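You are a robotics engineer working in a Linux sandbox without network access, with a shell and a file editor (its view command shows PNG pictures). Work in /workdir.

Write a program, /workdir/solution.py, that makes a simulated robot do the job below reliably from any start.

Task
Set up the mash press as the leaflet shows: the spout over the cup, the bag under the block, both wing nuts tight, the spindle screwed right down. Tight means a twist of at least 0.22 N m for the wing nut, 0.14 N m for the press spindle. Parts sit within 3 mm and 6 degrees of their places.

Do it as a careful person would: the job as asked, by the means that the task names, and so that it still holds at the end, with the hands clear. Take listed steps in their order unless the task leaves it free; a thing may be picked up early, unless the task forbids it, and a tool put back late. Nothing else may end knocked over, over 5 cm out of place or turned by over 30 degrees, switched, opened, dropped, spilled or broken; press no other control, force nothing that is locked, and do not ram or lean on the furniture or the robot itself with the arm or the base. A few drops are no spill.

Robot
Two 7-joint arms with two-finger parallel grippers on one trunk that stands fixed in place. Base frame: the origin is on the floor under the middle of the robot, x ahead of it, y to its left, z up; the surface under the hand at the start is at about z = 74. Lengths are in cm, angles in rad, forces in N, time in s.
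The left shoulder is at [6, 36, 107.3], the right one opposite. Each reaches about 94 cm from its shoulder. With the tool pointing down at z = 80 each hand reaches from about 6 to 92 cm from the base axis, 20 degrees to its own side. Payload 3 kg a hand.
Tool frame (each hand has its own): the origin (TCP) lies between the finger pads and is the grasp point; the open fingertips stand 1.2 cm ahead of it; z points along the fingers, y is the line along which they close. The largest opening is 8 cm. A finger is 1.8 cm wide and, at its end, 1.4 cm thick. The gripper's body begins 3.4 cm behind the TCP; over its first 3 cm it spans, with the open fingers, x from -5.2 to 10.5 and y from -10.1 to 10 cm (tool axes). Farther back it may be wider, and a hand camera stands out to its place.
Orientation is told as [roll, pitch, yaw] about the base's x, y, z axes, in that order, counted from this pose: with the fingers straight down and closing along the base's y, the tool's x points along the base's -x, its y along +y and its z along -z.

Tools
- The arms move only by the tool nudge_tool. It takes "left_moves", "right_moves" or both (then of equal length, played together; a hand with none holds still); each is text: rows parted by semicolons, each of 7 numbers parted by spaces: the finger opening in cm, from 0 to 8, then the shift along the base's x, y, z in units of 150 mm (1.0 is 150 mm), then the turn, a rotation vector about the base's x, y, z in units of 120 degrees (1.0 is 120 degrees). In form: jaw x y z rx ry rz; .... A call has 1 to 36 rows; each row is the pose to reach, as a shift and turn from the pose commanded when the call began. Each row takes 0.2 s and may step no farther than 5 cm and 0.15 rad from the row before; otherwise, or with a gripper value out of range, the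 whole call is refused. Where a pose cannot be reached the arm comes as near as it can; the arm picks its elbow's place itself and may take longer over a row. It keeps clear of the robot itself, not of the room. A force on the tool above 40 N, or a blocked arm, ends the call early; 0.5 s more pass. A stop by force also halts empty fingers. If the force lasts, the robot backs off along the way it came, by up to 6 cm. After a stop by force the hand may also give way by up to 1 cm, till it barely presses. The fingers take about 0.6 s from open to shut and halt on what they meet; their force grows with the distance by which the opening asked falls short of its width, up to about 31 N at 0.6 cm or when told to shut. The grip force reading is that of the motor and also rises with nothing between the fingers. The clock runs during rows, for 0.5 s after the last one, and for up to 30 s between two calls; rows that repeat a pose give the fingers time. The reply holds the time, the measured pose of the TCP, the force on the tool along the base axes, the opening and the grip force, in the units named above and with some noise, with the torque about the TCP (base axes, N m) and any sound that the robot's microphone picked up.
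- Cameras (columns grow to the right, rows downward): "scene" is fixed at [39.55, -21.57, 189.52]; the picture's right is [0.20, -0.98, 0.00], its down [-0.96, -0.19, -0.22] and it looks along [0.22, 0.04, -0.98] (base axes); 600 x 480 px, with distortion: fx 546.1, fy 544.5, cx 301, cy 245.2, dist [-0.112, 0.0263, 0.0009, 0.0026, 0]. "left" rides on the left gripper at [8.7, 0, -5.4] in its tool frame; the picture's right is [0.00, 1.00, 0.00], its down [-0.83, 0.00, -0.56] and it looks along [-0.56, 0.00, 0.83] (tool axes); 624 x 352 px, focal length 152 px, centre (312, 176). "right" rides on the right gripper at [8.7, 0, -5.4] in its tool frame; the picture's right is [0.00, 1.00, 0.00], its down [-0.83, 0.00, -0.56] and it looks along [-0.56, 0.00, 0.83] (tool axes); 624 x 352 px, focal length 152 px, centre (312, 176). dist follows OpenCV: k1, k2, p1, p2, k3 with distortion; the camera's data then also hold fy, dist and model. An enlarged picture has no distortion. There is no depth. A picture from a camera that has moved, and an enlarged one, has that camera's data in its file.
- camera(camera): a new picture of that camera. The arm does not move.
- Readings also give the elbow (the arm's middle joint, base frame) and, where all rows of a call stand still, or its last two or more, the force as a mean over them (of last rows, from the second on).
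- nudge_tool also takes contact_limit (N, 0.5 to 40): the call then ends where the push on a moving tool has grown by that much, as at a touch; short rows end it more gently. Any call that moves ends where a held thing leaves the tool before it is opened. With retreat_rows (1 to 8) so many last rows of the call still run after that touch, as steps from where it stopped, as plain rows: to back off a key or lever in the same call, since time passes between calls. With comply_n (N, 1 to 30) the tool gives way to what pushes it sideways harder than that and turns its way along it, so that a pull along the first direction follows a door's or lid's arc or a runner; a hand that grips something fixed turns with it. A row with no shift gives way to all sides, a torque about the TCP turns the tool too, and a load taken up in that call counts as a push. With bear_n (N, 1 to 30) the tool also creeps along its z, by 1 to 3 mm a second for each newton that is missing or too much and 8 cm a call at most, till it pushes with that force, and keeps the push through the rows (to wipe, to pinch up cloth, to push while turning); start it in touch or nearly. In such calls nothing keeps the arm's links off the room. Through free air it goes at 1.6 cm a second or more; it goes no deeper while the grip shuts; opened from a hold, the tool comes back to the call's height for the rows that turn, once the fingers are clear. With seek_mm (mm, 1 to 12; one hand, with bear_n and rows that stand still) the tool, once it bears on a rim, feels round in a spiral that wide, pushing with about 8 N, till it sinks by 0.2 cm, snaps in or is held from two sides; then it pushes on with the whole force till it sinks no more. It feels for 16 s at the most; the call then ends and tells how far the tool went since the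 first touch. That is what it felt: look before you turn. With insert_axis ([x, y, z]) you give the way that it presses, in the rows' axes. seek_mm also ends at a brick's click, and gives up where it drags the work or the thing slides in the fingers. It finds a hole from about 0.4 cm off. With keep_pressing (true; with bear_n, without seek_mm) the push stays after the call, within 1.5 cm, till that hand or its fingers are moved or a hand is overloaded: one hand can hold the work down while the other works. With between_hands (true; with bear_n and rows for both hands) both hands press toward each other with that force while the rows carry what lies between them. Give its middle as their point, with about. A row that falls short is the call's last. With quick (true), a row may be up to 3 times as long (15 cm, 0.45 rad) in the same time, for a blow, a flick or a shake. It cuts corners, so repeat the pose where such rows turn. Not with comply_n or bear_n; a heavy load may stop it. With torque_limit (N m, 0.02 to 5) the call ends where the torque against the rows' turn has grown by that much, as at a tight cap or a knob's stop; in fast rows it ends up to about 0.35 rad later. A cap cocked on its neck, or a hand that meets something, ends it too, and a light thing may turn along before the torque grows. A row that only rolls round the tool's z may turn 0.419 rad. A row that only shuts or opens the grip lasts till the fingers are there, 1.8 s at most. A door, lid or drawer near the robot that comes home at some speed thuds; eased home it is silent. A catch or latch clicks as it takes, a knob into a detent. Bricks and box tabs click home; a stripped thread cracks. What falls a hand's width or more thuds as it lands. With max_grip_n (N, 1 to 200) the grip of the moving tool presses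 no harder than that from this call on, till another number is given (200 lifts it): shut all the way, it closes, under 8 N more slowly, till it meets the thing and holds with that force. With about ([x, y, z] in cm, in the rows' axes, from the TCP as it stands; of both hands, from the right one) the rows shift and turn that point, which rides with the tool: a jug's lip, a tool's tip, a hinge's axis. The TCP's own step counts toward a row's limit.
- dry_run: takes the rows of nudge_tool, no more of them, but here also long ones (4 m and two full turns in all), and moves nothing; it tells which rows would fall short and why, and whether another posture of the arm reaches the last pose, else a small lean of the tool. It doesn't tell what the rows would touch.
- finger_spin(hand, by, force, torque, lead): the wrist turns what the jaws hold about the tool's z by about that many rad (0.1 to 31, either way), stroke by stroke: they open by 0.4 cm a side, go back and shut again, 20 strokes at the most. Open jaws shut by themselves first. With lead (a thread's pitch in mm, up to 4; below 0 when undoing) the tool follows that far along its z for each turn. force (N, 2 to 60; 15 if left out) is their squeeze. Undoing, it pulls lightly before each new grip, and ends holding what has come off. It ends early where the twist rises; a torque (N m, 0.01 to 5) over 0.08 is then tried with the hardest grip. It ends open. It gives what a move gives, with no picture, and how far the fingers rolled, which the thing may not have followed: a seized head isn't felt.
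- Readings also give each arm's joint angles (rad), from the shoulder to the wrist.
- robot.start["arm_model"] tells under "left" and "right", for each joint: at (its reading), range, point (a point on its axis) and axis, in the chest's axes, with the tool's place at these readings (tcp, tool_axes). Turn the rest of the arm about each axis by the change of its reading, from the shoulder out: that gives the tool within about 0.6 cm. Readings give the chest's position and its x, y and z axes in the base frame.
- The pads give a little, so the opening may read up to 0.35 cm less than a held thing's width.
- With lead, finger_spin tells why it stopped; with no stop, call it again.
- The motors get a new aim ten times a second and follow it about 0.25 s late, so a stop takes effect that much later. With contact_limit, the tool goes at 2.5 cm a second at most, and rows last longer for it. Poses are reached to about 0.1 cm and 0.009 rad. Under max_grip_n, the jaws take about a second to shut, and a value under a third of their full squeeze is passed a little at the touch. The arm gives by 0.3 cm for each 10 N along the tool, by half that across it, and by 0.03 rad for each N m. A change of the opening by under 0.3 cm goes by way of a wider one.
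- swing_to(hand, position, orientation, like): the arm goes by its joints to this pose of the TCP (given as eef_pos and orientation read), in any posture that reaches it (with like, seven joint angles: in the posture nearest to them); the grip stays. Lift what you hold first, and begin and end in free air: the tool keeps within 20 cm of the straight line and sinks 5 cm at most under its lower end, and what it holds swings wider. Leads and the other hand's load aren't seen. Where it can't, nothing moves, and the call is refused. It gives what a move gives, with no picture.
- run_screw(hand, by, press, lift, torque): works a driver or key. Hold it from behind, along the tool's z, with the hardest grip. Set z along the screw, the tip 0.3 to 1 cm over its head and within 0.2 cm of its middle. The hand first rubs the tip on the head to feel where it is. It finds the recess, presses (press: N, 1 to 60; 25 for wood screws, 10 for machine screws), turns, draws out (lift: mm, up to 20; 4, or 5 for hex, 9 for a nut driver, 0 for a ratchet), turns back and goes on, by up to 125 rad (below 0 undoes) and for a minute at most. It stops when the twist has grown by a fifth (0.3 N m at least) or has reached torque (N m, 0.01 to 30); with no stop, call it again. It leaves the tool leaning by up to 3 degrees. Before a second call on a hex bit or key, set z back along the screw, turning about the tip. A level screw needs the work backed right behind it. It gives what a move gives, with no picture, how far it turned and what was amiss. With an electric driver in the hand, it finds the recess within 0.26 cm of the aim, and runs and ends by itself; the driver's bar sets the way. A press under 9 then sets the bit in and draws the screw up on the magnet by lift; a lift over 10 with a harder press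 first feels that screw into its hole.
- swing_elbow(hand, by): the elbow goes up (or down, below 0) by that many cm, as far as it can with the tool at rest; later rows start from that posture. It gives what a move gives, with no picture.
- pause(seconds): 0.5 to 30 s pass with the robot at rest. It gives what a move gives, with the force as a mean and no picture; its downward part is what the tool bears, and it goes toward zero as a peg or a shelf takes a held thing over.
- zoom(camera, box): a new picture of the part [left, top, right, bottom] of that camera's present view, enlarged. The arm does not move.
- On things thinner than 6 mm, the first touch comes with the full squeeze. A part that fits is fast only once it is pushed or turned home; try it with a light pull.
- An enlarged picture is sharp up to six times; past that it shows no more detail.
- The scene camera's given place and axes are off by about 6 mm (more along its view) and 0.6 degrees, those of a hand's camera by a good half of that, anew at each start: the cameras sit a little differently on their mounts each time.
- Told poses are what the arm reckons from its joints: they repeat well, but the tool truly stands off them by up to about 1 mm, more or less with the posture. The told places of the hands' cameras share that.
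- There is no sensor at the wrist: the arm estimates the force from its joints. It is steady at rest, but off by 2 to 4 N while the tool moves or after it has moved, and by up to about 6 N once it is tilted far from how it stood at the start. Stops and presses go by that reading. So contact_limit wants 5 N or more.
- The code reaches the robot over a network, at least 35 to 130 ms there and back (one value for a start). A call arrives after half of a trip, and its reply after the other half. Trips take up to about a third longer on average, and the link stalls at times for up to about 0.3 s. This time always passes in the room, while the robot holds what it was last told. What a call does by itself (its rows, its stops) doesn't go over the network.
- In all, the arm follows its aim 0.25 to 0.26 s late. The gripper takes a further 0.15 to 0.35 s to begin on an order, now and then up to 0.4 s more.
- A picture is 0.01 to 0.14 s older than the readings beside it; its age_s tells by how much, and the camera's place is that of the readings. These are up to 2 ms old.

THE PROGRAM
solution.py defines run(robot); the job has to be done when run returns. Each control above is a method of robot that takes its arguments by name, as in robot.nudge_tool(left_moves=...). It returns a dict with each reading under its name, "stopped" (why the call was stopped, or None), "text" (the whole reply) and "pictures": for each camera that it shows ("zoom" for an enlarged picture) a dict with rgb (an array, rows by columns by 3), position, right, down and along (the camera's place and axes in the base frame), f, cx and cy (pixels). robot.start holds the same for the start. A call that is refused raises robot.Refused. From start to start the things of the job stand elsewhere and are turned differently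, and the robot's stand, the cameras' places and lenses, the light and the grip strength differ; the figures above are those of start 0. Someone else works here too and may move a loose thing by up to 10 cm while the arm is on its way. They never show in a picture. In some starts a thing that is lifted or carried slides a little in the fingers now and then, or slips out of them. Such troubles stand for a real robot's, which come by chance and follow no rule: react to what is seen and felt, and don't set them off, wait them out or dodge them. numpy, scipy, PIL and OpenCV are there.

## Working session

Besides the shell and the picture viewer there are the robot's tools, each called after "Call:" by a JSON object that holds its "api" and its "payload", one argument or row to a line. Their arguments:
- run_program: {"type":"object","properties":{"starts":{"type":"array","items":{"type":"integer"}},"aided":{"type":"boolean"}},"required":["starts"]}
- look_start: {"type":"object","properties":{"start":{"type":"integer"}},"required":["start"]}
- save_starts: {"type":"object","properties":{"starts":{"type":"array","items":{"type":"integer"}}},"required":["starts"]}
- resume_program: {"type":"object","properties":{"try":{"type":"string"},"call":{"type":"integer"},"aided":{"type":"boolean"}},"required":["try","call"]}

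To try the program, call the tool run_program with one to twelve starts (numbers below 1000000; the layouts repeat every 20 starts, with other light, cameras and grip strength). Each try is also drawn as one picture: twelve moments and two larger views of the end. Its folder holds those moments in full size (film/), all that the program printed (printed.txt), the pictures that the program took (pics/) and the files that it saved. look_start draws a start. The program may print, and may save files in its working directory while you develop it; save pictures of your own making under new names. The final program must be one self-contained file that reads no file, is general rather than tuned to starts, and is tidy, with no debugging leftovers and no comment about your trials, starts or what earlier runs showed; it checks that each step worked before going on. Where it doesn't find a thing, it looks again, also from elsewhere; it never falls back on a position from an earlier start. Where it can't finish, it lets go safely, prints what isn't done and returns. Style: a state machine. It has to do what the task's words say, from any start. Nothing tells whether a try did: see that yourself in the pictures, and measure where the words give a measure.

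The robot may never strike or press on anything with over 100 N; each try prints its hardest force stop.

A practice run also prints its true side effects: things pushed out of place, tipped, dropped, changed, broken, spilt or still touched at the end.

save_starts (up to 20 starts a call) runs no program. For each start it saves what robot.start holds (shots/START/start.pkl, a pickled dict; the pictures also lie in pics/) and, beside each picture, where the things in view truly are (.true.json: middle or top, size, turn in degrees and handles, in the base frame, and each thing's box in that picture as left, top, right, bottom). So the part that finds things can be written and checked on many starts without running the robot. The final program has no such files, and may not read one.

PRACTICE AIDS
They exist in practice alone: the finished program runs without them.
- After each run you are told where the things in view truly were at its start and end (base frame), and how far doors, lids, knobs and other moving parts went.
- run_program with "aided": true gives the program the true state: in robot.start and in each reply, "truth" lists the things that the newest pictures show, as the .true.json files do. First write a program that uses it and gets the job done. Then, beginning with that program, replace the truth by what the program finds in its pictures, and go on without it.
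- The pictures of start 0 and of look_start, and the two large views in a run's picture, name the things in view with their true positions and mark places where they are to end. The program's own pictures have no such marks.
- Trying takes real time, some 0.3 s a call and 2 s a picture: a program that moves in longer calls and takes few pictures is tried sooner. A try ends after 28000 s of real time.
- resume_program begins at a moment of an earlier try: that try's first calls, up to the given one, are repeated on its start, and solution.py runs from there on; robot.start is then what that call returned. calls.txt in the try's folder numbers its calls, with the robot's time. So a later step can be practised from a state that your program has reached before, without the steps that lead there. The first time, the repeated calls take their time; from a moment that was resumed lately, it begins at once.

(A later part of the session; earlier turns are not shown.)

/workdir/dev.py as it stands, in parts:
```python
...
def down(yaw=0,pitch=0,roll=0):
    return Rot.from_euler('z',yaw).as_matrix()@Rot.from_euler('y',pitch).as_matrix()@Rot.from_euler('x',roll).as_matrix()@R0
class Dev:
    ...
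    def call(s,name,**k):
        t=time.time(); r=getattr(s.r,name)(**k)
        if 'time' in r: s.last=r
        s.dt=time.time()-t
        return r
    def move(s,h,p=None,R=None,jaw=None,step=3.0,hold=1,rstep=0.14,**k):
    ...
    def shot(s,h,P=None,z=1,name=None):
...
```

View /workdir/tmp/a.png

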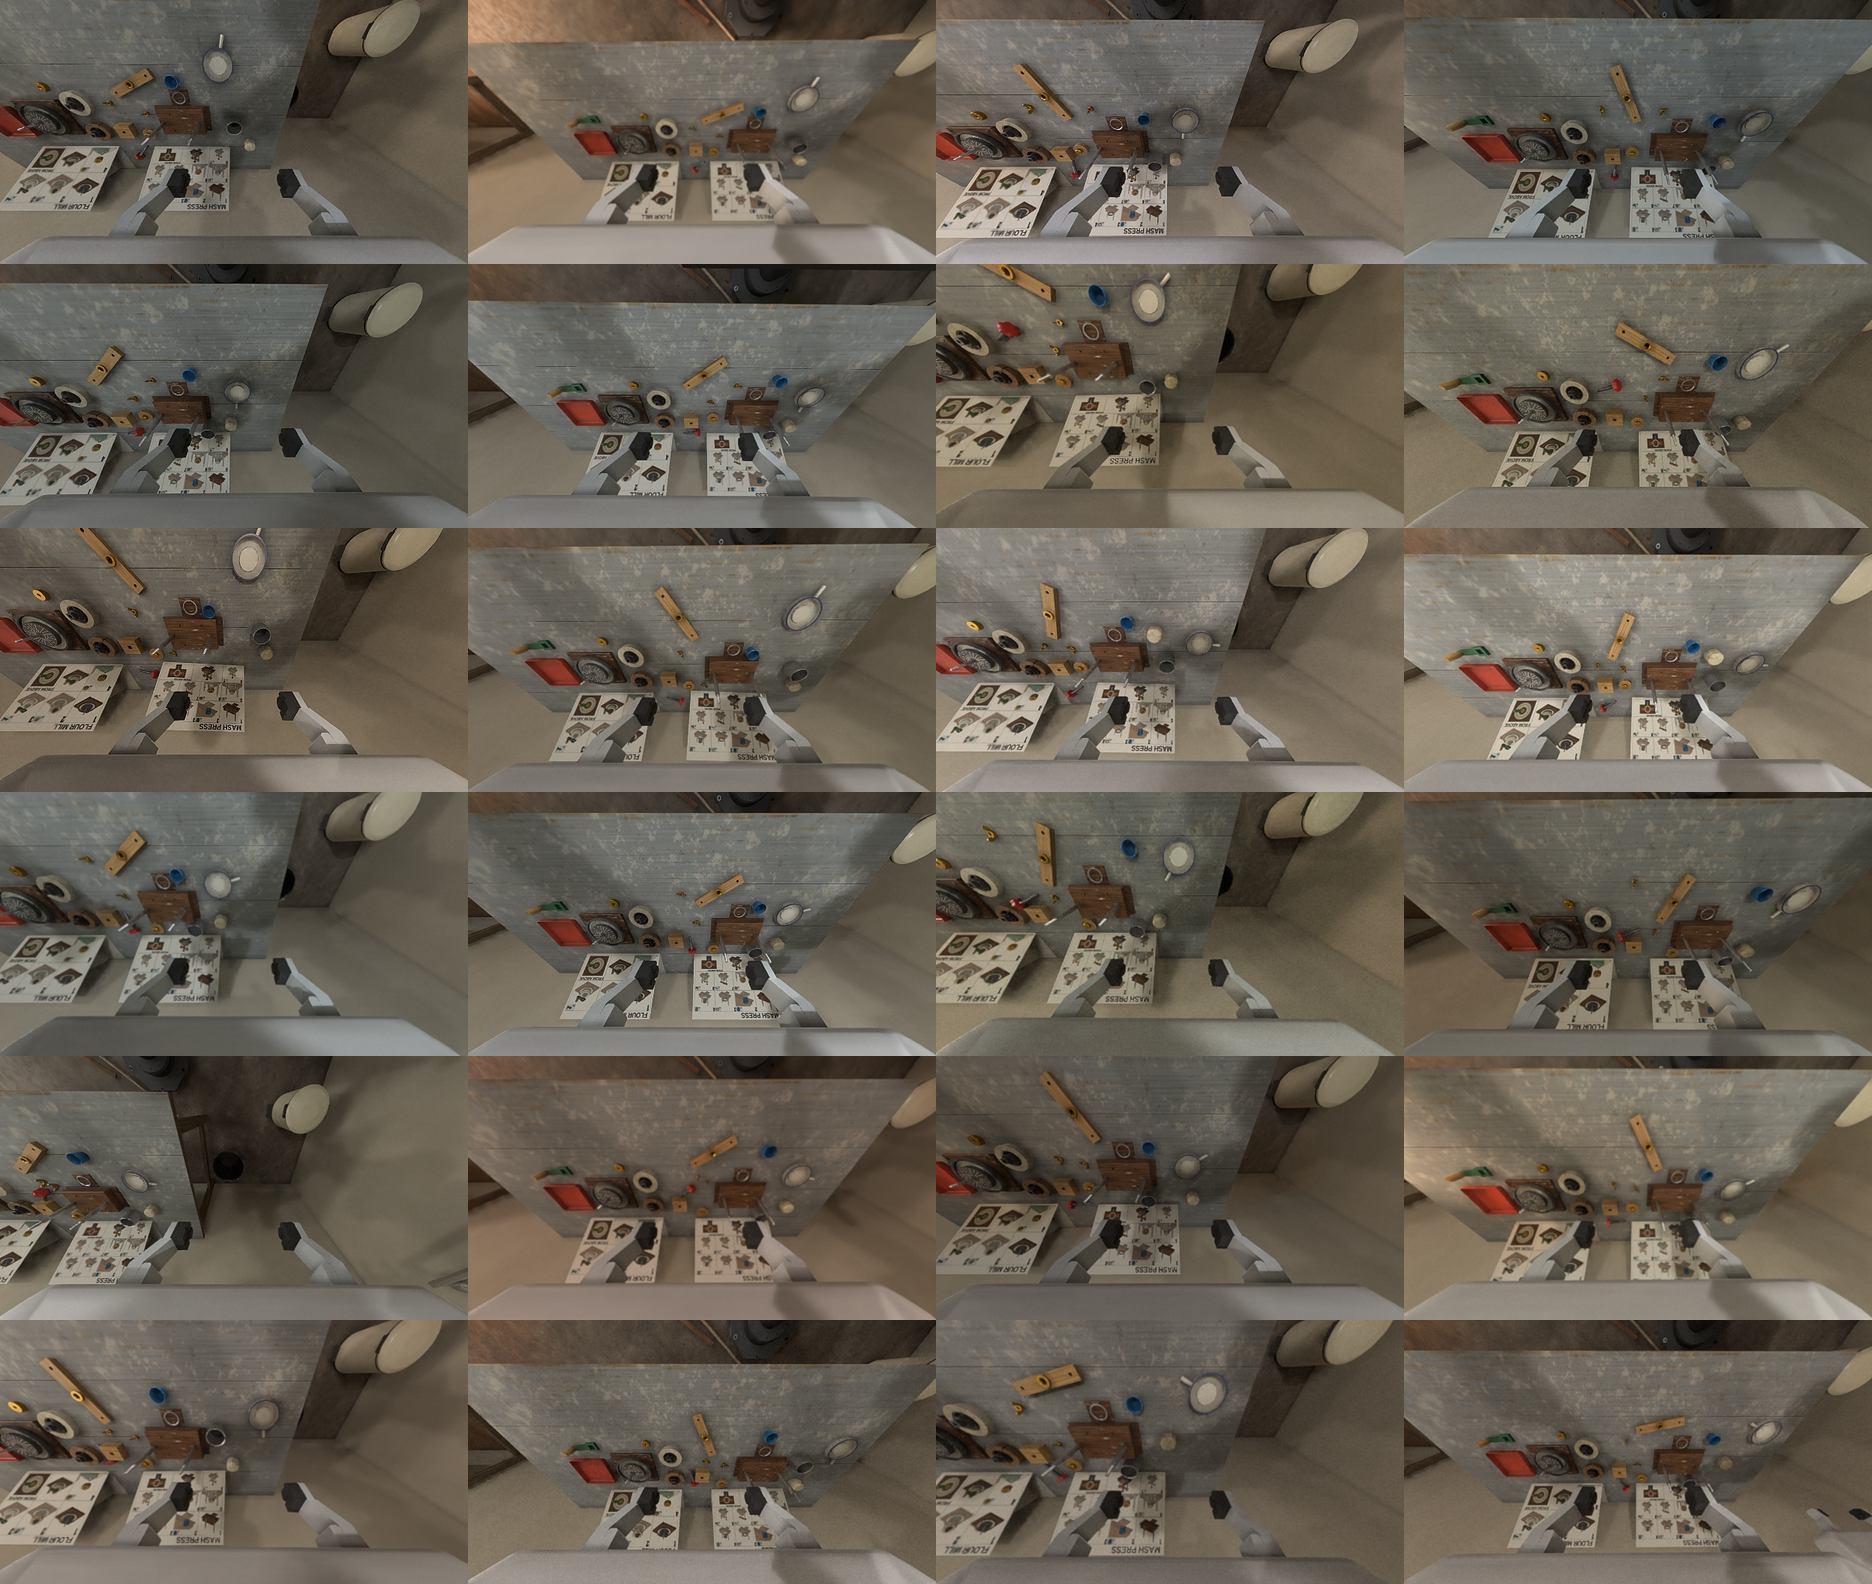

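```bash
cd /workdir; cat >> dev.py <<'EOF'
    def truth(s,name,h='right'):
        r=s.call('camera',camera=h)
        t=[x for x in r['truth'] if name in x['name']]
        print('   TRUTH',[(x['centre'],x['yaw'],x['tilt']) for x in t]); return t
    def rows(s,h,rows,**k):
        r=s.call('nudge_tool',**{h+'_moves':';'.join(' '.join(f'{v:.5f}' for v in [w[0],*(np.array(w[1:4])/15),*(np.array(w[4:7])/np.radians(120))]) for w in rows)},**k)
        s.jaw[h]=rows[-1][0]
        s.show(h,r); return r
    def show(s,h,r):
        extra=[l for l in r['text'].split('\n') if not l.startswith(('time','left_','right_','chest','left joints','right joints'))]
        print(f"{h} t={r['time']:.1f} p={r[h+'_eef_pos']} o={r[h+'_orientation']} F={r[h+'_ft_force']} T={r[h+'_ft_torque']} w={r[h+'_gripper_width']} g={r[h+'_grasp_force']} stop={r['stopped']} {extra}")
    def grip(s,h,w,n=3,**k): return s.rows(h,[[w,0,0,0,0,0,0]]*n,**k)
EOF
cat > solution.py <<'EOF'
import sys; sys.path.insert(0,'/workdir')
from dev import *
import os
def run(robot):
    d=Dev(robot); H='right'
    d.move('left',[40,40,110],down(0))
    d.move(H,[55.3,-14.2,90],down(0))
    for i in range(4): d.show(H,d.call('pause',seconds=0.5))
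    for s in (0.03,0.03,0.03,0.03,-0.03,-0.03,-0.03,-0.03):
        d.rows(H,[[8,s,s,0,0,0,s/10]]*2)
        p=d.call('zoom',camera=H,box=[260,150,364,209])['pictures']['zoom']; print(p['position'],p['right'])
    d.move(H,[55.3,-14.2,76.6],down(0),jaw=7,contact_limit=8)
    d.grip(H,0,1,max_grip_n=12)
    d.move(H,[55.3,-14.2,80],down(0))
    d.shot(H,None,1.6); d.truth('cup')
    d.move(H,[62.2,-14.1,80],down(0))
    d.move(H,[62.2,-14.1,76.5],down(0),contact_limit=6,step=0.5)
    d.grip(H,6.5,1)
    d.move(H,[62.2,-14.1,90],down(0)); d.truth('cup')
    # pan by the disc
    d.move(H,[50.23,3.32,90],down(0.5))
    d.move(H,[50.23,3.32,78],down(0.5),jaw=6.7)
    d.move(H,[50.23,3.32,75],down(0.5),contact_limit=6,step=0.4)
    d.rows(H,[[6.7,0,0,0.1,0,0,0]]*2)
    d.grip(H,0,1,max_grip_n=200)
    d.move(H,[50.23,3.32,79],down(0.5))
    d.shot(H,None,1); d.truth('pan')
    d.move(H,[50.23,3.32,75],down(0.5),contact_limit=6,step=0.4)
    d.grip(H,6.7,1)
    d.move(H,[50.23,3.32,80],down(0.5)); d.truth('pan')
    # pan by the rim
    a=np.radians(-12); c=np.array([50.23+5.27*np.cos(a),3.32+5.27*np.sin(a)])
    d.move(H,[*c,80],down(a+np.pi/2),jaw=1.8)
    d.move(H,[*c,75.8],down(a+np.pi/2),contact_limit=6,step=0.5)
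    d.grip(H,0,1)
    d.move(H,[*c,80],down(a+np.pi/2))
    d.shot(H,None,1); d.truth('pan')
    d.show(H,d.call('pause',seconds=3)); d.truth('pan')
EOF
```

```text
(no output)
```

Call:
{"api": "run_program", "payload": {
  "starts": [0],
  "aided": true
}}

```text
start 0: the program ran to its end; ended at 63 s after 52 calls; force stops 0; side effects: mp pan is still touched; picture: runs/009_start0/film.png
truly, at the start (base frame, cm): drip cup middle [55.3, -14.2, 75.8], turned -124.0 degrees; drip pan middle [48.5, 3.6, 75.0], turned -102.0 degrees; perforated barrel middle [73.6, 9.4, 77.3], turned -120.0 degrees; cassava mash bag middle [86.4, 17.8, 76.6], turned -116.0 degrees; pressing block middle [80.3, -33.4, 75.8], turned -52.0 degrees; cross beam middle [56.5, -31.0, 75.4], turned -66.0 degrees; wing nut middle [69.5, -30.9, 75.2], turned -88.0 degrees; wing nut middle [64.6, -44.7, 75.2], turned 72.0 degrees; press spindle middle [92.8, -42.0, 75.5], turned 46.0 degrees
truly, at the end (base frame, cm): drip cup middle [62.1, -13.9, 76.4], turned -124.0 degrees; drip pan middle [48.4, 3.9, 78.9], turned -103.0 degrees; perforated barrel middle [73.6, 9.4, 77.3], turned -120.0 degrees; cassava mash bag middle [86.4, 17.8, 76.6], turned -116.0 degrees; pressing block middle [80.3, -33.4, 75.8], turned -52.0 degrees; cross beam middle [56.5, -31.0, 75.4], turned -66.0 degrees; wing nut middle [69.5, -30.9, 75.2], turned -88.0 degrees; wing nut middle [64.6, -44.7, 75.2], turned 72.0 degrees; press spindle middle [92.8, -42.0, 75.5], turned 46.0 degrees
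 T=[0.14, 0.21, 0.03] w=6.67 g=0.1 stop=None pics=[]
right t=42.4 rt=2.3 p=[50.25  3.24 75.63] err=[ 0.02 -0.08  0.63] rerr=[ 0.005 -0.001  0.003] F=[-0.5, 0.7, 0.1] T=[-0.23, 0.14, 0.06] w=6.67 g=0.1 stop=stopped in row 9 (right hand): the force on the tool changed by as much as was asked; the commanded pose now lies on the row's line, as far along as the tool got pics=[]
right t=43.4 p=[50.28, 3.23, 75.74] o=[0.005, -0.003, 0.503] F=[-0.4, 0.5, -1.4] T=[-0.08, 0.06, 0.06] w=6.67 g=0.0 stop=None []
right t=45.1 p=[50.27, 3.24, 75.73] o=[0.004, -0.003, 0.503] F=[-0.2, 0.7, -1.3] T=[-0.07, 0.07, 0.03] w=6.12 g=31.9 stop=None []
right t=46.4 rt=3.1 p=[50.14  3.29 78.96] err=[-0.09 -0.03 -0.04] rerr=[-0.004 -0.002  0.002] F=[-0.4, 0.5, -1.4] T=[0.08, 0.03, -0.13] w=6.12 g=31.0 stop=None pics=[]
   TRUTH [([48.4, 3.8, 78.2], -102.0, 1)]
right t=49.2 rt=3.5 p=[50.28  3.34 75.7 ] err=[0.05 0.02 0.7 ] rerr=[ 0.001 -0.002 -0.003] F=[-0.5, -0.2, -0.9] T=[-0.01, 0.08, -0.12] w=6.12 g=30.6 stop=stopped in row 10 (right hand): the force on the tool changed by as much as was asked; the commanded pose now lies on the row's line, as far along as the tool got pics=[]
right t=50.4 p=[50.29, 3.33, 75.7] o=[0.0, -0.002, 0.497] F=[0.1, -0.1, -0.3] T=[-0.02, 0.24, -0.18] w=6.7 g=0.1 stop=None []
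right t=51.6 rt=1.9 p=[50.23  3.35 80.  ] err=[0.   0.03 0.  ] rerr=[ 0.001 -0.002 -0.003] F=[1.8, 0.1, -0.3] T=[0.04, 0.31, -0.01] w=6.7 g=0.1 stop=None pics=[]
   TRUTH [([48.5, 3.9, 75.0], -103.0, 0)]
right t=53.9 rt=2.1 p=[55.37  2.22 80.02] err=[-0.01 -0.    0.02] rerr=[-0.006  0.003  0.005] F=[0.0, 1.1, -0.6] T=[-0.17, 0.15, -0.08] w=1.83 g=0.1 stop=None pics=[]
right t=56.5 rt=2.7 p=[55.48  2.21 76.07] err=[ 0.1  -0.01  0.27] rerr=[ 0.004 -0.003 -0.003] F=[0.6, 0.6, -0.3] T=[-0.01, 0.26, 0.09] w=1.83 g=0.0 stop=stopped in row 10 (right hand): the force on the tool changed by as much as was asked; the commanded pose now lies on the row's line, as far along as the tool got pics=[]
right t=58.0 p=[55.47, 2.23, 76.08] o=[-0.002, -0.005, 1.358] F=[0.8, 0.5, 0.2] T=[-0.03, 0.24, 0.08] w=0.38 g=30.9 stop=None []
right t=59.3 rt=2.2 p=[55.39  2.26 80.03] err=[0.01 0.04 0.03] rerr=[ 0.003 -0.001 -0.003] F=[0.7, -0.3, -2.5] T=[-0.01, 0.03, -0.05] w=0.38 g=30.7 stop=None pics=[]
   TRUTH [([48.4, 3.9, 78.9], -103.0, 0)]
right t=63.1 p=[55.39, 2.25, 80.03] o=[-0.002, -0.003, 1.358] F=[1.0, -0.6, -2.4] T=[0.07, 0.05, 0.01] w=0.38 g=30.7 stop=None []
   TRUTH [([48.4, 3.9, 78.9], -103.0, 1)]
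```

```bash
cd /workdir; cat > last.sh <<'EOF'
#!/bin/bash
ls -d /workdir/runs/* | sort | tail -n ${1:-1}
EOF
chmod +x last.sh; cat $(./last.sh)/printed.txt
```

```text
left t=3.2 rt=3.8 p=[ 39.94  39.93 109.98] err=[-0.06 -0.07 -0.02] rerr=[-0.002 -0.     0.002] F=[-0.5, -1.2, 0.4] T=[0.08, 0.17, 0.2] w=8.0 g=0.1 stop=None pics=[]
right t=6.8 rt=3.2 p=[ 55.25 -14.24  89.98] err=[-0.05 -0.04 -0.02] rerr=[0. 0. 0.] F=[0.2, -0.3, -0.3] T=[-0.06, 0.14, -0.16] w=8.0 g=0.1 stop=None pics=[]
right t=7.8 p=[55.26, -14.24, 89.98] o=[0.0, -0.002, 0.0] F=[0.5, 0.1, -0.9] T=[-0.1, 0.17, -0.17] w=8.0 g=0.0 stop=None []
right t=8.9 p=[55.26, -14.24, 89.98] o=[0.0, -0.002, 0.0] F=[0.7, 0.5, -1.0] T=[-0.13, 0.19, -0.18] w=8.0 g=0.1 stop=None []
right t=10.0 p=[55.26, -14.24, 89.98] o=[0.0, -0.002, 0.0] F=[0.6, 0.5, -0.9] T=[-0.1, 0.16, -0.18] w=8.0 g=0.0 stop=None []
right t=11.1 p=[55.26, -14.24, 89.98] o=[0.0, -0.002, 0.0] F=[0.6, 0.6, -1.3] T=[-0.1, 0.19, -0.15] w=8.0 g=0.0 stop=None []
right t=12.1 p=[55.26, -14.24, 89.98] o=[0.0, -0.002, 0.0] F=[0.5, 0.6, -1.4] T=[-0.11, 0.21, -0.16] w=8.0 g=0.0 stop=None []
[ 46.59 -14.25  95.22] [0.0021 1.     0.001 ]
right t=13.2 p=[55.37, -14.21, 89.96] o=[0.0, 0.0, 0.009] F=[-0.2, -0.7, -1.0] T=[0.02, 0.2, -0.1] w=8.0 g=0.0 stop=None []
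[ 46.69 -14.3   95.25] [-0.0066  1.      0.001 ]
right t=14.3 p=[55.34, -14.11, 89.98] o=[0.0, -0.002, 0.009] F=[0.6, -1.7, -0.3] T=[0.13, 0.23, -0.04] w=8.0 g=0.1 stop=None []
[ 46.66 -14.2   95.24] [-0.0067  1.      0.0011]
right t=15.4 p=[55.34, -14.11, 89.98] o=[0.0, -0.002, 0.009] F=[0.4, -1.5, -0.5] T=[0.13, 0.19, -0.07] w=8.0 g=0.0 stop=None []
[ 46.67 -14.2   95.24] [-0.0066  1.      0.0011]
right t=16.5 p=[55.34, -14.11, 89.98] o=[0.0, -0.002, 0.009] F=[0.4, -1.6, -0.5] T=[0.14, 0.21, -0.05] w=8.0 g=0.1 stop=None []
[ 46.67 -14.2   95.24] [-0.0066  1.      0.0011]
right t=17.6 p=[55.34, -14.11, 89.98] o=[0.0, -0.002, 0.009] F=[0.5, -1.1, -0.4] T=[0.05, 0.22, -0.03] w=8.0 g=0.0 stop=None []
[ 46.67 -14.2   95.24] [-0.0066  1.      0.0011]
right t=18.7 p=[55.3, -14.2, 90.0] o=[0.0, 0.0, 0.0] F=[0.9, -0.1, -0.2] T=[-0.07, 0.18, -0.06] w=8.0 g=0.0 stop=None []
[ 46.61 -14.21  95.27] [1.8e-03 1.0e+00 9.0e-04]
right t=19.8 p=[55.3, -14.21, 90.0] o=[0.0, 0.0, 0.0] F=[1.3, 0.0, -0.8] T=[-0.08, 0.25, -0.04] w=8.0 g=0.1 stop=None []
[ 46.61 -14.21  95.28] [1.9e-03 1.0e+00 9.0e-04]
right t=26.1 rt=5.4 p=[ 55.26 -14.24  76.57] err=[-0.04 -0.04 -0.03] rerr=[0. 0. 0.] F=[1.0, 0.4, 0.2] T=[-0.03, 0.1, 0.13] w=6.99 g=0.0 stop=None pics=[]
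right t=28.2 p=[55.26, -14.24, 76.58] o=[0.0, 0.0, 0.0] F=[1.0, 0.1, 0.1] T=[0.0, 0.07, 0.08] w=4.64 g=9.5 stop=None []
right t=29.5 rt=1.7 p=[ 55.34 -14.22  80.03] err=[ 0.04 -0.02  0.03] rerr=[0. 0. 0.] F=[0.5, -0.3, -1.8] T=[-0.01, 0.12, 0.01] w=4.64 g=10.2 stop=None pics=[]
   TRUTH [([55.4, -14.1, 79.2], -125.0, 0)]
right t=31.1 rt=2.5 p=[ 62.11 -14.1   79.97] err=[-0.09  0.   -0.03] rerr=[ 0.    -0.002  0.   ] F=[0.2, 0.1, -0.8] T=[-0.13, 0.02, -0.09] w=4.64 g=9.6 stop=None pics=[]
right t=33.0 rt=2.6 p=[ 62.27 -14.08  77.68] err=[0.07 0.02 1.18] rerr=[ 0.    -0.002  0.   ] F=[-0.1, -0.7, -0.1] T=[-0.02, 0.11, -0.02] w=4.58 g=12.4 stop=stopped in row 7 (right hand): the force on the tool changed by as much as was asked; the commanded pose now lies on the row's line, as far along as the tool got pics=[]
right t=34.2 p=[62.27, -14.08, 77.69] o=[0.0, -0.002, 0.0] F=[-0.3, -0.8, -0.2] T=[-0.01, 0.12, -0.03] w=6.47 g=0.0 stop=None []
right t=36.0 rt=1.7 p=[ 62.14 -14.05  89.99] err=[-0.06  0.05 -0.01] rerr=[-0.     0.003  0.002] F=[0.9, -0.7, 0.0] T=[0.03, 0.2, 0.0] w=6.47 g=0.0 stop=None pics=[]
   TRUTH [([62.1, -13.9, 76.4], -124.0, 0)]
right t=38.5 rt=3.0 p=[50.21  3.29 89.98] err=[-0.02 -0.03 -0.02] rerr=[-0.001  0.002 -0.006] F=[0.2, -0.6, -0.2] T=[0.16, 0.07, -0.04] w=6.47 g=0.0 stop=None pics=[]
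right t=40.1 rt=2.3 p=[50.26  3.34 77.99] err=[ 0.03  0.02 -0.01] rerr=[-0.003 -0.004  0.003] F=[1.0, 0.0, 0.7] T=[0.14, 0.21, 0.03] w=6.67 g=0.1 stop=None pics=[]
right t=42.4 rt=2.3 p=[50.25  3.24 75.63] err=[ 0.02 -0.08  0.63] rerr=[ 0.005 -0.001  0.003] F=[-0.5, 0.7, 0.1] T=[-0.23, 0.14, 0.06] w=6.67 g=0.1 stop=stopped in row 9 (right hand): the force on the tool changed by as much as was asked; the commanded pose now lies on the row's line, as far along as the tool got pics=[]
right t=43.4 p=[50.28, 3.23, 75.74] o=[0.005, -0.003, 0.503] F=[-0.4, 0.5, -1.4] T=[-0.08, 0.06, 0.06] w=6.67 g=0.0 stop=None []
right t=45.1 p=[50.27, 3.24, 75.73] o=[0.004, -0.003, 0.503] F=[-0.2, 0.7, -1.3] T=[-0.07, 0.07, 0.03] w=6.12 g=31.9 stop=None []
right t=46.4 rt=3.1 p=[50.14  3.29 78.96] err=[-0.09 -0.03 -0.04] rerr=[-0.004 -0.002  0.002] F=[-0.4, 0.5, -1.4] T=[0.08, 0.03, -0.13] w=6.12 g=31.0 stop=None pics=[]
   TRUTH [([48.4, 3.8, 78.2], -102.0, 1)]
right t=49.2 rt=3.5 p=[50.28  3.34 75.7 ] err=[0.05 0.02 0.7 ] rerr=[ 0.001 -0.002 -0.003] F=[-0.5, -0.2, -0.9] T=[-0.01, 0.08, -0.12] w=6.12 g=30.6 stop=stopped in row 10 (right hand): the force on the tool changed by as much as was asked; the commanded pose now lies on the row's line, as far along as the tool got pics=[]
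right t=50.4 p=[50.29, 3.33, 75.7] o=[0.0, -0.002, 0.497] F=[0.1, -0.1, -0.3] T=[-0.02, 0.24, -0.18] w=6.7 g=0.1 stop=None []
right t=51.6 rt=1.9 p=[50.23  3.35 80.  ] err=[0.   0.03 0.  ] rerr=[ 0.001 -0.002 -0.003] F=[1.8, 0.1, -0.3] T=[0.04, 0.31, -0.01] w=6.7 g=0.1 stop=None pics=[]
   TRUTH [([48.5, 3.9, 75.0], -103.0, 0)]
right t=53.9 rt=2.1 p=[55.37  2.22 80.02] err=[-0.01 -0.    0.02] rerr=[-0.006  0.003  0.005] F=[0.0, 1.1, -0.6] T=[-0.17, 0.15, -0.08] w=1.83 g=0.1 stop=None pics=[]
right t=56.5 rt=2.7 p=[55.48  2.21 76.07] err=[ 0.1  -0.01  0.27] rerr=[ 0.004 -0.003 -0.003] F=[0.6, 0.6, -0.3] T=[-0.01, 0.26, 0.09] w=1.83 g=0.0 stop=stopped in row 10 (right hand): the force on the tool changed by as much as was asked; the commanded pose now lies on the row's line, as far along as the tool got pics=[]
right t=58.0 p=[55.47, 2.23, 76.08] o=[-0.002, -0.005, 1.358] F=[0.8, 0.5, 0.2] T=[-0.03, 0.24, 0.08] w=0.38 g=30.9 stop=None []
right t=59.3 rt=2.2 p=[55.39  2.26 80.03] err=[0.01 0.04 0.03] rerr=[ 0.003 -0.001 -0.003] F=[0.7, -0.3, -2.5] T=[-0.01, 0.03, -0.05] w=0.38 g=30.7 stop=None pics=[]
   TRUTH [([48.4, 3.9, 78.9], -103.0, 0)]
right t=63.1 p=[55.39, 2.25, 80.03] o=[-0.002, -0.003, 1.358] F=[1.0, -0.6, -2.4] T=[0.07, 0.05, 0.01] w=0.38 g=30.7 stop=None []
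   TRUTH [([48.4, 3.9, 78.9], -103.0, 1)]
```

```bash
cd /workdir; cat > solution.py <<'EOF'
import sys; sys.path.insert(0,'/workdir')
from dev import *
import os
def run(robot):
    d=Dev(robot); H='right'
    d.move('left',[40,40,110],down(0))
    d.move(H,[70,-14,100],down(0.6))
    def go(rows):
        r=d.call('nudge_tool',right_moves=';'.join(' '.join(f'{v:.6f}' for v in [8,*(np.array(w[:3])/15),*(np.array(w[3:])/np.radians(120))]) for w in rows))
        return r
    cmd=np.zeros(6); p0=np.r_[d.last[H+'_eef_pos'],d.last[H+'_orientation']]
    def step(s,via=None):
        s=np.array(s,float); cmd[:]+=s
        r=go(([s+via]*2 if via is not None else [])+[s,s])
        p=np.r_[r[H+'_eef_pos'],r[H+'_orientation']]-p0
        print(np.round(cmd[[0,1,2,5]],3),np.round(p[:3],2),np.round(p[3:],3),r[H+'_joint angles'])
    for i in range(10): step([0.03,0,0,0,0,0])
    for i in range(8): step([-0.03,0,0,0,0,0])
    for i in range(8): step([0,0.03,0,0,0,0])
    for i in range(8): step([0,0,0,0,0,0.003])
    print('via up')
    for i in range(10): step([0.03,0,0,0,0,0],np.array([0,0,1.,0,0,0]))
    for i in range(10): step([0,0.03,0,0,0,0],np.array([0,0,1.,0,0,0]))
    print('via all')
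    for i in range(8): step([0.03,0.03,0,0,0,0.003],np.array([0.5,0.5,1.,0.03,0.03,0.03]))
    print('down')
    for i in range(12): step([0,0,-0.25,0,0,0])
EOF
```

```text
(no output)
```

Call:
{"api": "run_program", "payload": {
  "starts": [0],
  "aided": true
}}

```text
start 0: the program ran to its end; ended at 92 s after 76 calls; force stops 0; side effects: none; picture: runs/010_start0/film.png
truly, at the start (base frame, cm): drip cup middle [55.3, -14.2, 75.8], turned -124.0 degrees; drip pan middle [48.5, 3.6, 75.0], turned -102.0 degrees; perforated barrel middle [73.6, 9.4, 77.3], turned -120.0 degrees; cassava mash bag middle [86.4, 17.8, 76.6], turned -116.0 degrees; pressing block middle [80.3, -33.4, 75.8], turned -52.0 degrees; cross beam middle [56.5, -31.0, 75.4], turned -66.0 degrees; wing nut middle [69.5, -30.9, 75.2], turned -88.0 degrees; wing nut middle [64.6, -44.7, 75.2], turned 72.0 degrees; press spindle middle [92.8, -42.0, 75.5], turned 46.0 degrees
truly, at the end (base frame, cm): drip cup middle [55.3, -14.2, 75.8], turned -124.0 degrees; drip pan middle [48.5, 3.6, 75.0], turned -102.0 degrees; perforated barrel middle [73.6, 9.4, 77.3], turned -120.0 degrees; cassava mash bag middle [86.4, 17.8, 76.6], turned -116.0 degrees; pressing block middle [80.3, -33.4, 75.8], turned -52.0 degrees; cross beam middle [56.5, -31.0, 75.4], turned -66.0 degrees; wing nut middle [69.5, -30.9, 75.2], turned -88.0 degrees; wing nut middle [64.6, -44.7, 75.2], turned 72.0 degrees; press spindle middle [92.8, -42.0, 75.5], turned 46.0 degrees; leaflet middle [99.4, -14.0, 87.3], turned -90.0 degrees; spindle holder middle [78.1, -43.5, 75.8], turned -90.0 degrees
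 0.    0.024] [0.4  0.5  0.09] [ 0.    -0.002  0.027] [0.197, 0.471, 0.166, 1.602, -0.086, 1.072, -0.239]
via all
[0.39  0.57  0.    0.027] [0.5  0.54 0.03] [0.002 0.006 0.027] [0.199, 0.478, 0.166, 1.59, -0.086, 1.082, -0.239]
[0.42 0.6  0.   0.03] [0.46 0.59 0.07] [0.    0.004 0.027] [0.201, 0.478, 0.166, 1.59, -0.087, 1.082, -0.237]
[0.45  0.63  0.    0.033] [0.56 0.63 0.11] [0.004 0.005 0.03 ] [0.199, 0.483, 0.168, 1.581, -0.084, 1.089, -0.244]
[0.48  0.66  0.    0.036] [0.55 0.65 0.06] [-0.002  0.     0.037] [0.199, 0.48, 0.168, 1.59, -0.087, 1.077, -0.248]
[0.51  0.69  0.    0.039] [0.61 0.69 0.05] [0.002 0.002 0.042] [0.197, 0.482, 0.168, 1.587, -0.087, 1.08, -0.253]
[0.54  0.72  0.    0.042] [0.56 0.65 0.03] [0.    0.002 0.039] [0.199, 0.482, 0.168, 1.588, -0.087, 1.08, -0.25]
[0.57  0.75  0.    0.045] [0.63 0.69 0.06] [ 0.002 -0.002  0.044] [0.197, 0.482, 0.169, 1.588, -0.086, 1.077, -0.258]
[0.6   0.78  0.    0.048] [0.72 0.72 0.09] [ 0.002 -0.002  0.046] [0.197, 0.485, 0.169, 1.581, -0.086, 1.08, -0.258]
down
[ 0.6    0.78  -0.25   0.048] [ 0.69  0.71 -0.19] [0.003 0.    0.046] [0.197, 0.487, 0.169, 1.585, -0.086, 1.075, -0.258]
[ 0.6    0.78  -0.5    0.048] [ 0.71  0.73 -0.48] [0.003 0.    0.046] [0.197, 0.49, 0.168, 1.587, -0.086, 1.07, -0.258]
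[ 0.6    0.78  -0.75   0.048] [ 0.71  0.74 -0.68] [0.003 0.    0.046] [0.197, 0.492, 0.168, 1.59, -0.087, 1.065, -0.258]
[ 0.6    0.78  -1.     0.048] [ 0.69  0.75 -0.93] [0.003 0.    0.046] [0.197, 0.496, 0.168, 1.592, -0.087, 1.059, -0.258]
[ 0.6    0.78  -1.25   0.048] [ 0.7   0.73 -1.2 ] [0.003 0.    0.046] [0.197, 0.497, 0.168, 1.595, -0.087, 1.054, -0.257]
[ 0.6    0.78  -1.5    0.048] [ 0.68  0.76 -1.44] [0.003 0.    0.046] [0.199, 0.499, 0.168, 1.599, -0.089, 1.049, -0.257]
[ 0.6    0.78  -1.75   0.048] [ 0.69  0.74 -1.68] [0.003 0.    0.046] [0.199, 0.503, 0.168, 1.6, -0.089, 1.044, -0.257]
[ 0.6    0.78  -2.     0.048] [ 0.7   0.72 -1.94] [ 0.003 -0.002  0.046] [0.199, 0.504, 0.168, 1.604, -0.089, 1.038, -0.257]
[ 0.6    0.78  -2.25   0.048] [ 0.7   0.74 -2.24] [ 0.003 -0.002  0.046] [0.199, 0.508, 0.166, 1.606, -0.091, 1.033, -0.257]
[ 0.6    0.78  -2.5    0.048] [ 0.71  0.74 -2.42] [0.003 0.    0.046] [0.199, 0.511, 0.166, 1.607, -0.091, 1.03, -0.255]
[ 0.6    0.78  -2.75   0.048] [ 0.7   0.75 -2.66] [0.003 0.    0.046] [0.199, 0.513, 0.166, 1.609, -0.091, 1.025, -0.255]
[ 0.6    0.78  -3.     0.048] [ 0.7   0.72 -2.93] [0.003 0.    0.046] [0.199, 0.517, 0.166, 1.613, -0.093, 1.019, -0.255]
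```

```bash
cd /workdir; head -52 $(./last.sh)/printed.txt
```

```text
left t=3.2 rt=1.9 p=[ 39.97  39.93 109.99] err=[-0.03 -0.07 -0.01] rerr=[-0.002 -0.     0.002] F=[-0.6, -0.9, 0.4] T=[0.02, 0.14, 0.19] w=8.0 g=0.1 stop=None pics=[]
right t=7.0 rt=2.1 p=[ 69.91 -14.02  99.95] err=[-0.09 -0.02 -0.05] rerr=[ 0.001 -0.002  0.   ] F=[0.2, -0.4, -1.5] T=[-0.02, 0.14, -0.15] w=8.0 g=0.1 stop=None pics=[]
[0.03 0.   0.   0.  ] [ 0.11 -0.04  0.02] [ 0.    -0.001  0.   ] [0.194, 0.457, 0.161, 1.625, -0.08, 1.063, -0.222]
[0.06 0.   0.   0.  ] [ 0.11 -0.04  0.03] [ 0.    -0.001  0.   ] [0.194, 0.457, 0.161, 1.625, -0.08, 1.063, -0.222]
[0.09 0.   0.   0.  ] [ 0.11 -0.04  0.02] [ 0.    -0.001  0.   ] [0.194, 0.457, 0.161, 1.625, -0.08, 1.063, -0.222]
[0.12 0.   0.   0.  ] [0.21 0.   0.03] [ 0.    -0.001  0.   ] [0.195, 0.461, 0.161, 1.62, -0.082, 1.065, -0.222]
[0.15 0.   0.   0.  ] [0.21 0.   0.05] [ 0.    -0.001  0.   ] [0.195, 0.461, 0.161, 1.62, -0.082, 1.065, -0.222]
[0.18 0.   0.   0.  ] [0.21 0.   0.04] [ 0.    -0.001  0.   ] [0.195, 0.461, 0.161, 1.62, -0.082, 1.065, -0.222]
[0.21 0.   0.   0.  ] [0.21 0.   0.04] [ 0.    -0.001  0.   ] [0.195, 0.461, 0.161, 1.62, -0.082, 1.065, -0.222]
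[0.24 0.   0.   0.  ] [0.32 0.01 0.03] [ 0.    -0.001  0.   ] [0.195, 0.464, 0.161, 1.614, -0.082, 1.066, -0.222]
[0.27 0.   0.   0.  ] [0.32 0.01 0.04] [ 0.    -0.001  0.   ] [0.195, 0.464, 0.161, 1.616, -0.082, 1.066, -0.222]
[0.3 0.  0.  0. ] [0.32 0.01 0.03] [ 0.    -0.001  0.   ] [0.195, 0.464, 0.161, 1.616, -0.082, 1.066, -0.222]
[0.27 0.   0.   0.  ] [0.32 0.01 0.03] [ 0.    -0.001  0.   ] [0.195, 0.464, 0.161, 1.616, -0.082, 1.066, -0.222]
[0.24 0.   0.   0.  ] [0.32 0.01 0.03] [ 0.    -0.001  0.   ] [0.195, 0.464, 0.161, 1.616, -0.082, 1.066, -0.222]
[0.21 0.   0.   0.  ] [0.32 0.01 0.03] [ 0.    -0.001  0.   ] [0.195, 0.464, 0.161, 1.616, -0.082, 1.066, -0.222]
[0.18 0.   0.   0.  ] [0.2  0.01 0.03] [ 0.    -0.001  0.   ] [0.195, 0.461, 0.161, 1.62, -0.082, 1.065, -0.222]
[0.15 0.   0.   0.  ] [0.2  0.01 0.02] [ 0.    -0.001  0.   ] [0.195, 0.461, 0.161, 1.62, -0.082, 1.065, -0.222]
[0.12 0.   0.   0.  ] [0.2  0.01 0.02] [ 0.    -0.001  0.   ] [0.195, 0.461, 0.161, 1.62, -0.082, 1.065, -0.222]
[0.09 0.   0.   0.  ] [0.2  0.01 0.02] [ 0.    -0.001  0.   ] [0.195, 0.461, 0.161, 1.62, -0.082, 1.065, -0.222]
[0.06 0.   0.   0.  ] [ 0.1  -0.03  0.04] [ 0.    -0.001  0.   ] [0.194, 0.457, 0.161, 1.625, -0.08, 1.063, -0.222]
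[0.06 0.03 0.   0.  ] [ 0.1  -0.03  0.03] [ 0.    -0.001  0.   ] [0.194, 0.457, 0.161, 1.625, -0.08, 1.063, -0.222]
[0.06 0.06 0.   0.  ] [ 0.1  -0.03  0.03] [ 0.    -0.001  0.   ] [0.194, 0.457, 0.161, 1.625, -0.08, 1.063, -0.222]
[0.06 0.09 0.   0.  ] [0.08 0.06 0.02] [ 0.    -0.001  0.   ] [0.195, 0.457, 0.162, 1.625, -0.082, 1.063, -0.22]
[0.06 0.12 0.   0.  ] [0.08 0.06 0.02] [ 0.    -0.001  0.   ] [0.195, 0.457, 0.162, 1.625, -0.082, 1.063, -0.22]
[0.06 0.15 0.   0.  ] [0.08 0.06 0.02] [ 0.    -0.001  0.   ] [0.195, 0.457, 0.162, 1.625, -0.082, 1.063, -0.22]
[0.06 0.18 0.   0.  ] [0.08 0.17 0.05] [ 0.    -0.001  0.   ] [0.197, 0.459, 0.162, 1.623, -0.082, 1.063, -0.218]
[0.06 0.21 0.   0.  ] [0.08 0.16 0.05] [ 0.    -0.001  0.   ] [0.197, 0.459, 0.162, 1.623, -0.082, 1.063, -0.218]
[0.06 0.24 0.   0.  ] [0.08 0.16 0.05] [ 0.    -0.001  0.   ] [0.197, 0.459, 0.162, 1.623, -0.082, 1.063, -0.218]
[0.06  0.24  0.    0.003] [0.08 0.16 0.05] [ 0.    -0.001  0.   ] [0.197, 0.459, 0.162, 1.623, -0.082, 1.063, -0.218]
[0.06  0.24  0.    0.006] [0.08 0.16 0.05] [ 0.    -0.001  0.   ] [0.197, 0.459, 0.162, 1.623, -0.082, 1.063, -0.218]
[0.06  0.24  0.    0.009] [0.11 0.19 0.06] [ 0.    -0.001  0.009] [0.195, 0.461, 0.162, 1.621, -0.082, 1.065, -0.227]
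[0.06  0.24  0.    0.012] [0.11 0.19 0.06] [ 0.    -0.001  0.009] [0.195, 0.461, 0.162, 1.621, -0.082, 1.065, -0.227]
[0.06  0.24  0.    0.015] [0.11 0.19 0.06] [ 0.    -0.001  0.009] [0.195, 0.461, 0.162, 1.621, -0.082, 1.065, -0.227]
[0.06  0.24  0.    0.018] [0.11 0.18 0.06] [ 0.    -0.002  0.018] [0.195, 0.461, 0.164, 1.621, -0.084, 1.065, -0.236]
[0.06  0.24  0.    0.021] [0.11 0.19 0.06] [ 0.    -0.002  0.018] [0.195, 0.461, 0.164, 1.621, -0.084, 1.065, -0.236]
[0.06  0.24  0.    0.024] [0.11 0.18 0.06] [ 0.    -0.002  0.027] [0.194, 0.461, 0.166, 1.621, -0.084, 1.065, -0.243]
via up
[0.09  0.24  0.    0.024] [0.11 0.19 0.09] [ 0.    -0.002  0.027] [0.194, 0.461, 0.166, 1.62, -0.084, 1.065, -0.243]
[0.12  0.24  0.    0.024] [0.2  0.22 0.07] [ 0.    -0.002  0.027] [0.194, 0.463, 0.166, 1.616, -0.084, 1.066, -0.243]
[0.15  0.24  0.    0.024] [0.18 0.22 0.03] [ 0.    -0.002  0.027] [0.194, 0.463, 0.166, 1.616, -0.084, 1.065, -0.243]
[0.18  0.24  0.    0.024] [0.19 0.22 0.06] [ 0.    -0.002  0.027] [0.194, 0.463, 0.166, 1.616, -0.084, 1.066, -0.243]
[0.21  0.24  0.    0.024] [0.28 0.23 0.06] [ 0.    -0.002  0.027] [0.194, 0.466, 0.166, 1.613, -0.084, 1.068, -0.243]
[0.24  0.24  0.    0.024] [0.26 0.23 0.04] [ 0.    -0.002  0.027] [0.194, 0.466, 0.166, 1.613, -0.084, 1.066, -0.243]
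[0.27  0.24  0.    0.024] [0.34 0.22 0.06] [ 0.    -0.002  0.027] [0.194, 0.468, 0.166, 1.609, -0.084, 1.068, -0.243]
[0.3   0.24  0.    0.024] [0.33 0.22 0.05] [ 0.    -0.002  0.027] [0.194, 0.468, 0.166, 1.609, -0.084, 1.068, -0.243]
[0.33  0.24  0.    0.024] [0.39 0.24 0.06] [ 0.    -0.002  0.027] [0.195, 0.469, 0.166, 1.606, -0.086, 1.07, -0.243]
[0.36  0.24  0.    0.024] [0.39 0.2  0.05] [ 0.    -0.002  0.027] [0.194, 0.469, 0.166, 1.607, -0.086, 1.07, -0.244]
[0.36  0.27  0.    0.024] [0.36 0.21 0.03] [ 0.    -0.002  0.027] [0.194, 0.468, 0.166, 1.609, -0.086, 1.068, -0.244]
[0.36  0.3   0.    0.024] [0.43 0.23 0.06] [ 0.    -0.002  0.027] [0.194, 0.469, 0.166, 1.604, -0.086, 1.072, -0.244]
[0.36  0.33  0.    0.024] [0.41 0.32 0.08] [ 0.    -0.002  0.027] [0.195, 0.469, 0.166, 1.604, -0.086, 1.07, -0.243]
[0.36  0.36  0.    0.024] [0.4  0.32 0.08] [ 0.    -0.002  0.027] [0.195, 0.469, 0.166, 1.604, -0.086, 1.07, -0.243]
[0.36  0.39  0.    0.024] [0.41 0.32 0.06] [ 0.    -0.002  0.027] [0.195, 0.469, 0.166, 1.606, -0.086, 1.07, -0.243]
```

```bash
cd /workdir
cat > solution.py <<'EOF'
import sys; sys.path.insert(0,'/workdir')
from dev import *
import os
def run(robot):
    d=Dev(robot); H='right'; L='left'
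    C=np.array([72.05,-14.0])
    def put(h,xy,z,R,zhi,lim=6):
        d.move(h,[*xy,zhi],R); d.move(h,[*xy,z+1.6],R); d.move(h,[*xy,z+1.1],R,step=0.25)
        d.move(h,[*xy,z-0.4],R,contact_limit=lim,step=0.25)
    d.move(L,[55,25,105],down(0))
    d.move(H,[55.3,-14.2,90],down(0),jaw=7)
    d.move(H,[55.3,-14.2,76.6],down(0))
    d.grip(H,0,1,max_grip_n=12)
    d.move(H,[55.3,-14.2,80],down(0))
    put(H,C+[-10,0],77.2,down(0),80)
    d.grip(H,6.5,1)
    d.move(H,[62.2,-14.1,90],down(0)); d.truth('cup')
    # barrel and bag to staging by left
    R=down(-0.4,-0.15)
    d.move(L,[73.6,9.4,92],R); d.move(L,[73.6,9.4,79.4],R); d.grip(L,0,1); d.move(L,[73.6,9.4,84],R); d.truth('barrel',L)
    d.move(L,[63,8,84],R); d.move(L,[63,8,79],R,contact_limit=6,step=0.5); d.grip(L,8,1); d.move(L,[63,8,92],R)
    R=down(-0.2,-0.35)
    d.move(L,[86.4,17.8,90],R); d.move(L,[86.4,17.8,77.6],R); d.grip(L,0,1,max_grip_n=6); d.move(L,[86.4,17.8,88],R); d.truth('bag',L)
    d.move(L,[56,16,88],R); d.move(L,[56,16,80],R); d.move(L,[56,16,77],R,contact_limit=6,step=0.5); d.grip(L,8,1); d.move(L,[56,16,95],R)
    d.move(L,[40,40,110],down(0))
    # pan by disc
    y=0.7+np.radians(-12)
    d.move(H,[50.23,3.4,90],down(y))
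    d.move(H,[50.23,3.4,77],down(y),jaw=6.7)
    d.move(H,[50.23,3.4,75.75],down(y),contact_limit=6,step=0.4)
    d.grip(H,0,1,max_grip_n=200)
    d.move(H,[50.23,3.4,98],down(y))
    put(H,C,79.95,down(0.7),98)
    d.shot(H,None,1.6)
    d.grip(H,6.7,1); d.move(H,[*C,98],down(0.7)); d.truth('pan')
    b=d.truth('barrel')[0]['centre']
    d.move(H,[*b[:2],98],down(0.7),jaw=8); d.move(H,[*b[:2],79.6],down(0.7)); d.grip(H,0,1); d.move(H,[*b[:2],101],down(0.7))
    d.shot(H,None,1)
    put(H,C,79.6+4.6,down(0.7),101)
    d.grip(H,8,1); d.move(H,[*C,98],down(0.7)); d.truth('barrel')
    b=d.truth('bag')[0]['centre']
    d.move(H,[*b[:2],98],down(0.7),jaw=8); d.move(H,[*b[:2],78.6],down(0.7)); d.grip(H,0,1,max_grip_n=6); d.move(H,[*b[:2],101],down(0.7))
    d.shot(H,None,1); d.truth('bag')
    put(H,C,86.4,down(0.7),101)
    d.shot(H,None,1); d.truth('bag')
    d.grip(H,8,1); d.move(H,[*C,98],down(0.7)); d.truth('bag')
    d.move(H,[80.3,-33.4,98],down(0),jaw=5); d.move(H,[80.3,-33.4,77.6],down(0)); d.grip(H,0,1,max_grip_n=200); d.move(H,[80.3,-33.4,100],down(0))
    d.shot(H,None,1); d.truth('block')
    put(H,C,77.6+10.4,down(0.7),100)
    d.grip(H,5,1); d.move(H,[*C,98],down(0.7)); d.truth('block')
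    y=np.radians(-66+180)
    d.move(H,[56.55,-31.05,98],down(y),jaw=6); d.move(H,[56.55,-31.05,75.6],down(y)); d.grip(H,0,1); d.move(H,[56.55,-31.05,98],down(y))
    d.shot(H,None,1); d.truth('beam')
    put(H,C,93.3+1.6,down(np.pi/2),98)
    d.shot(H,None,1); d.truth('beam')
    d.move(H,[*C,90],down(np.pi/2),contact_limit=8,step=0.25)
    d.truth('beam')
EOF
```

```text
(no output)
```

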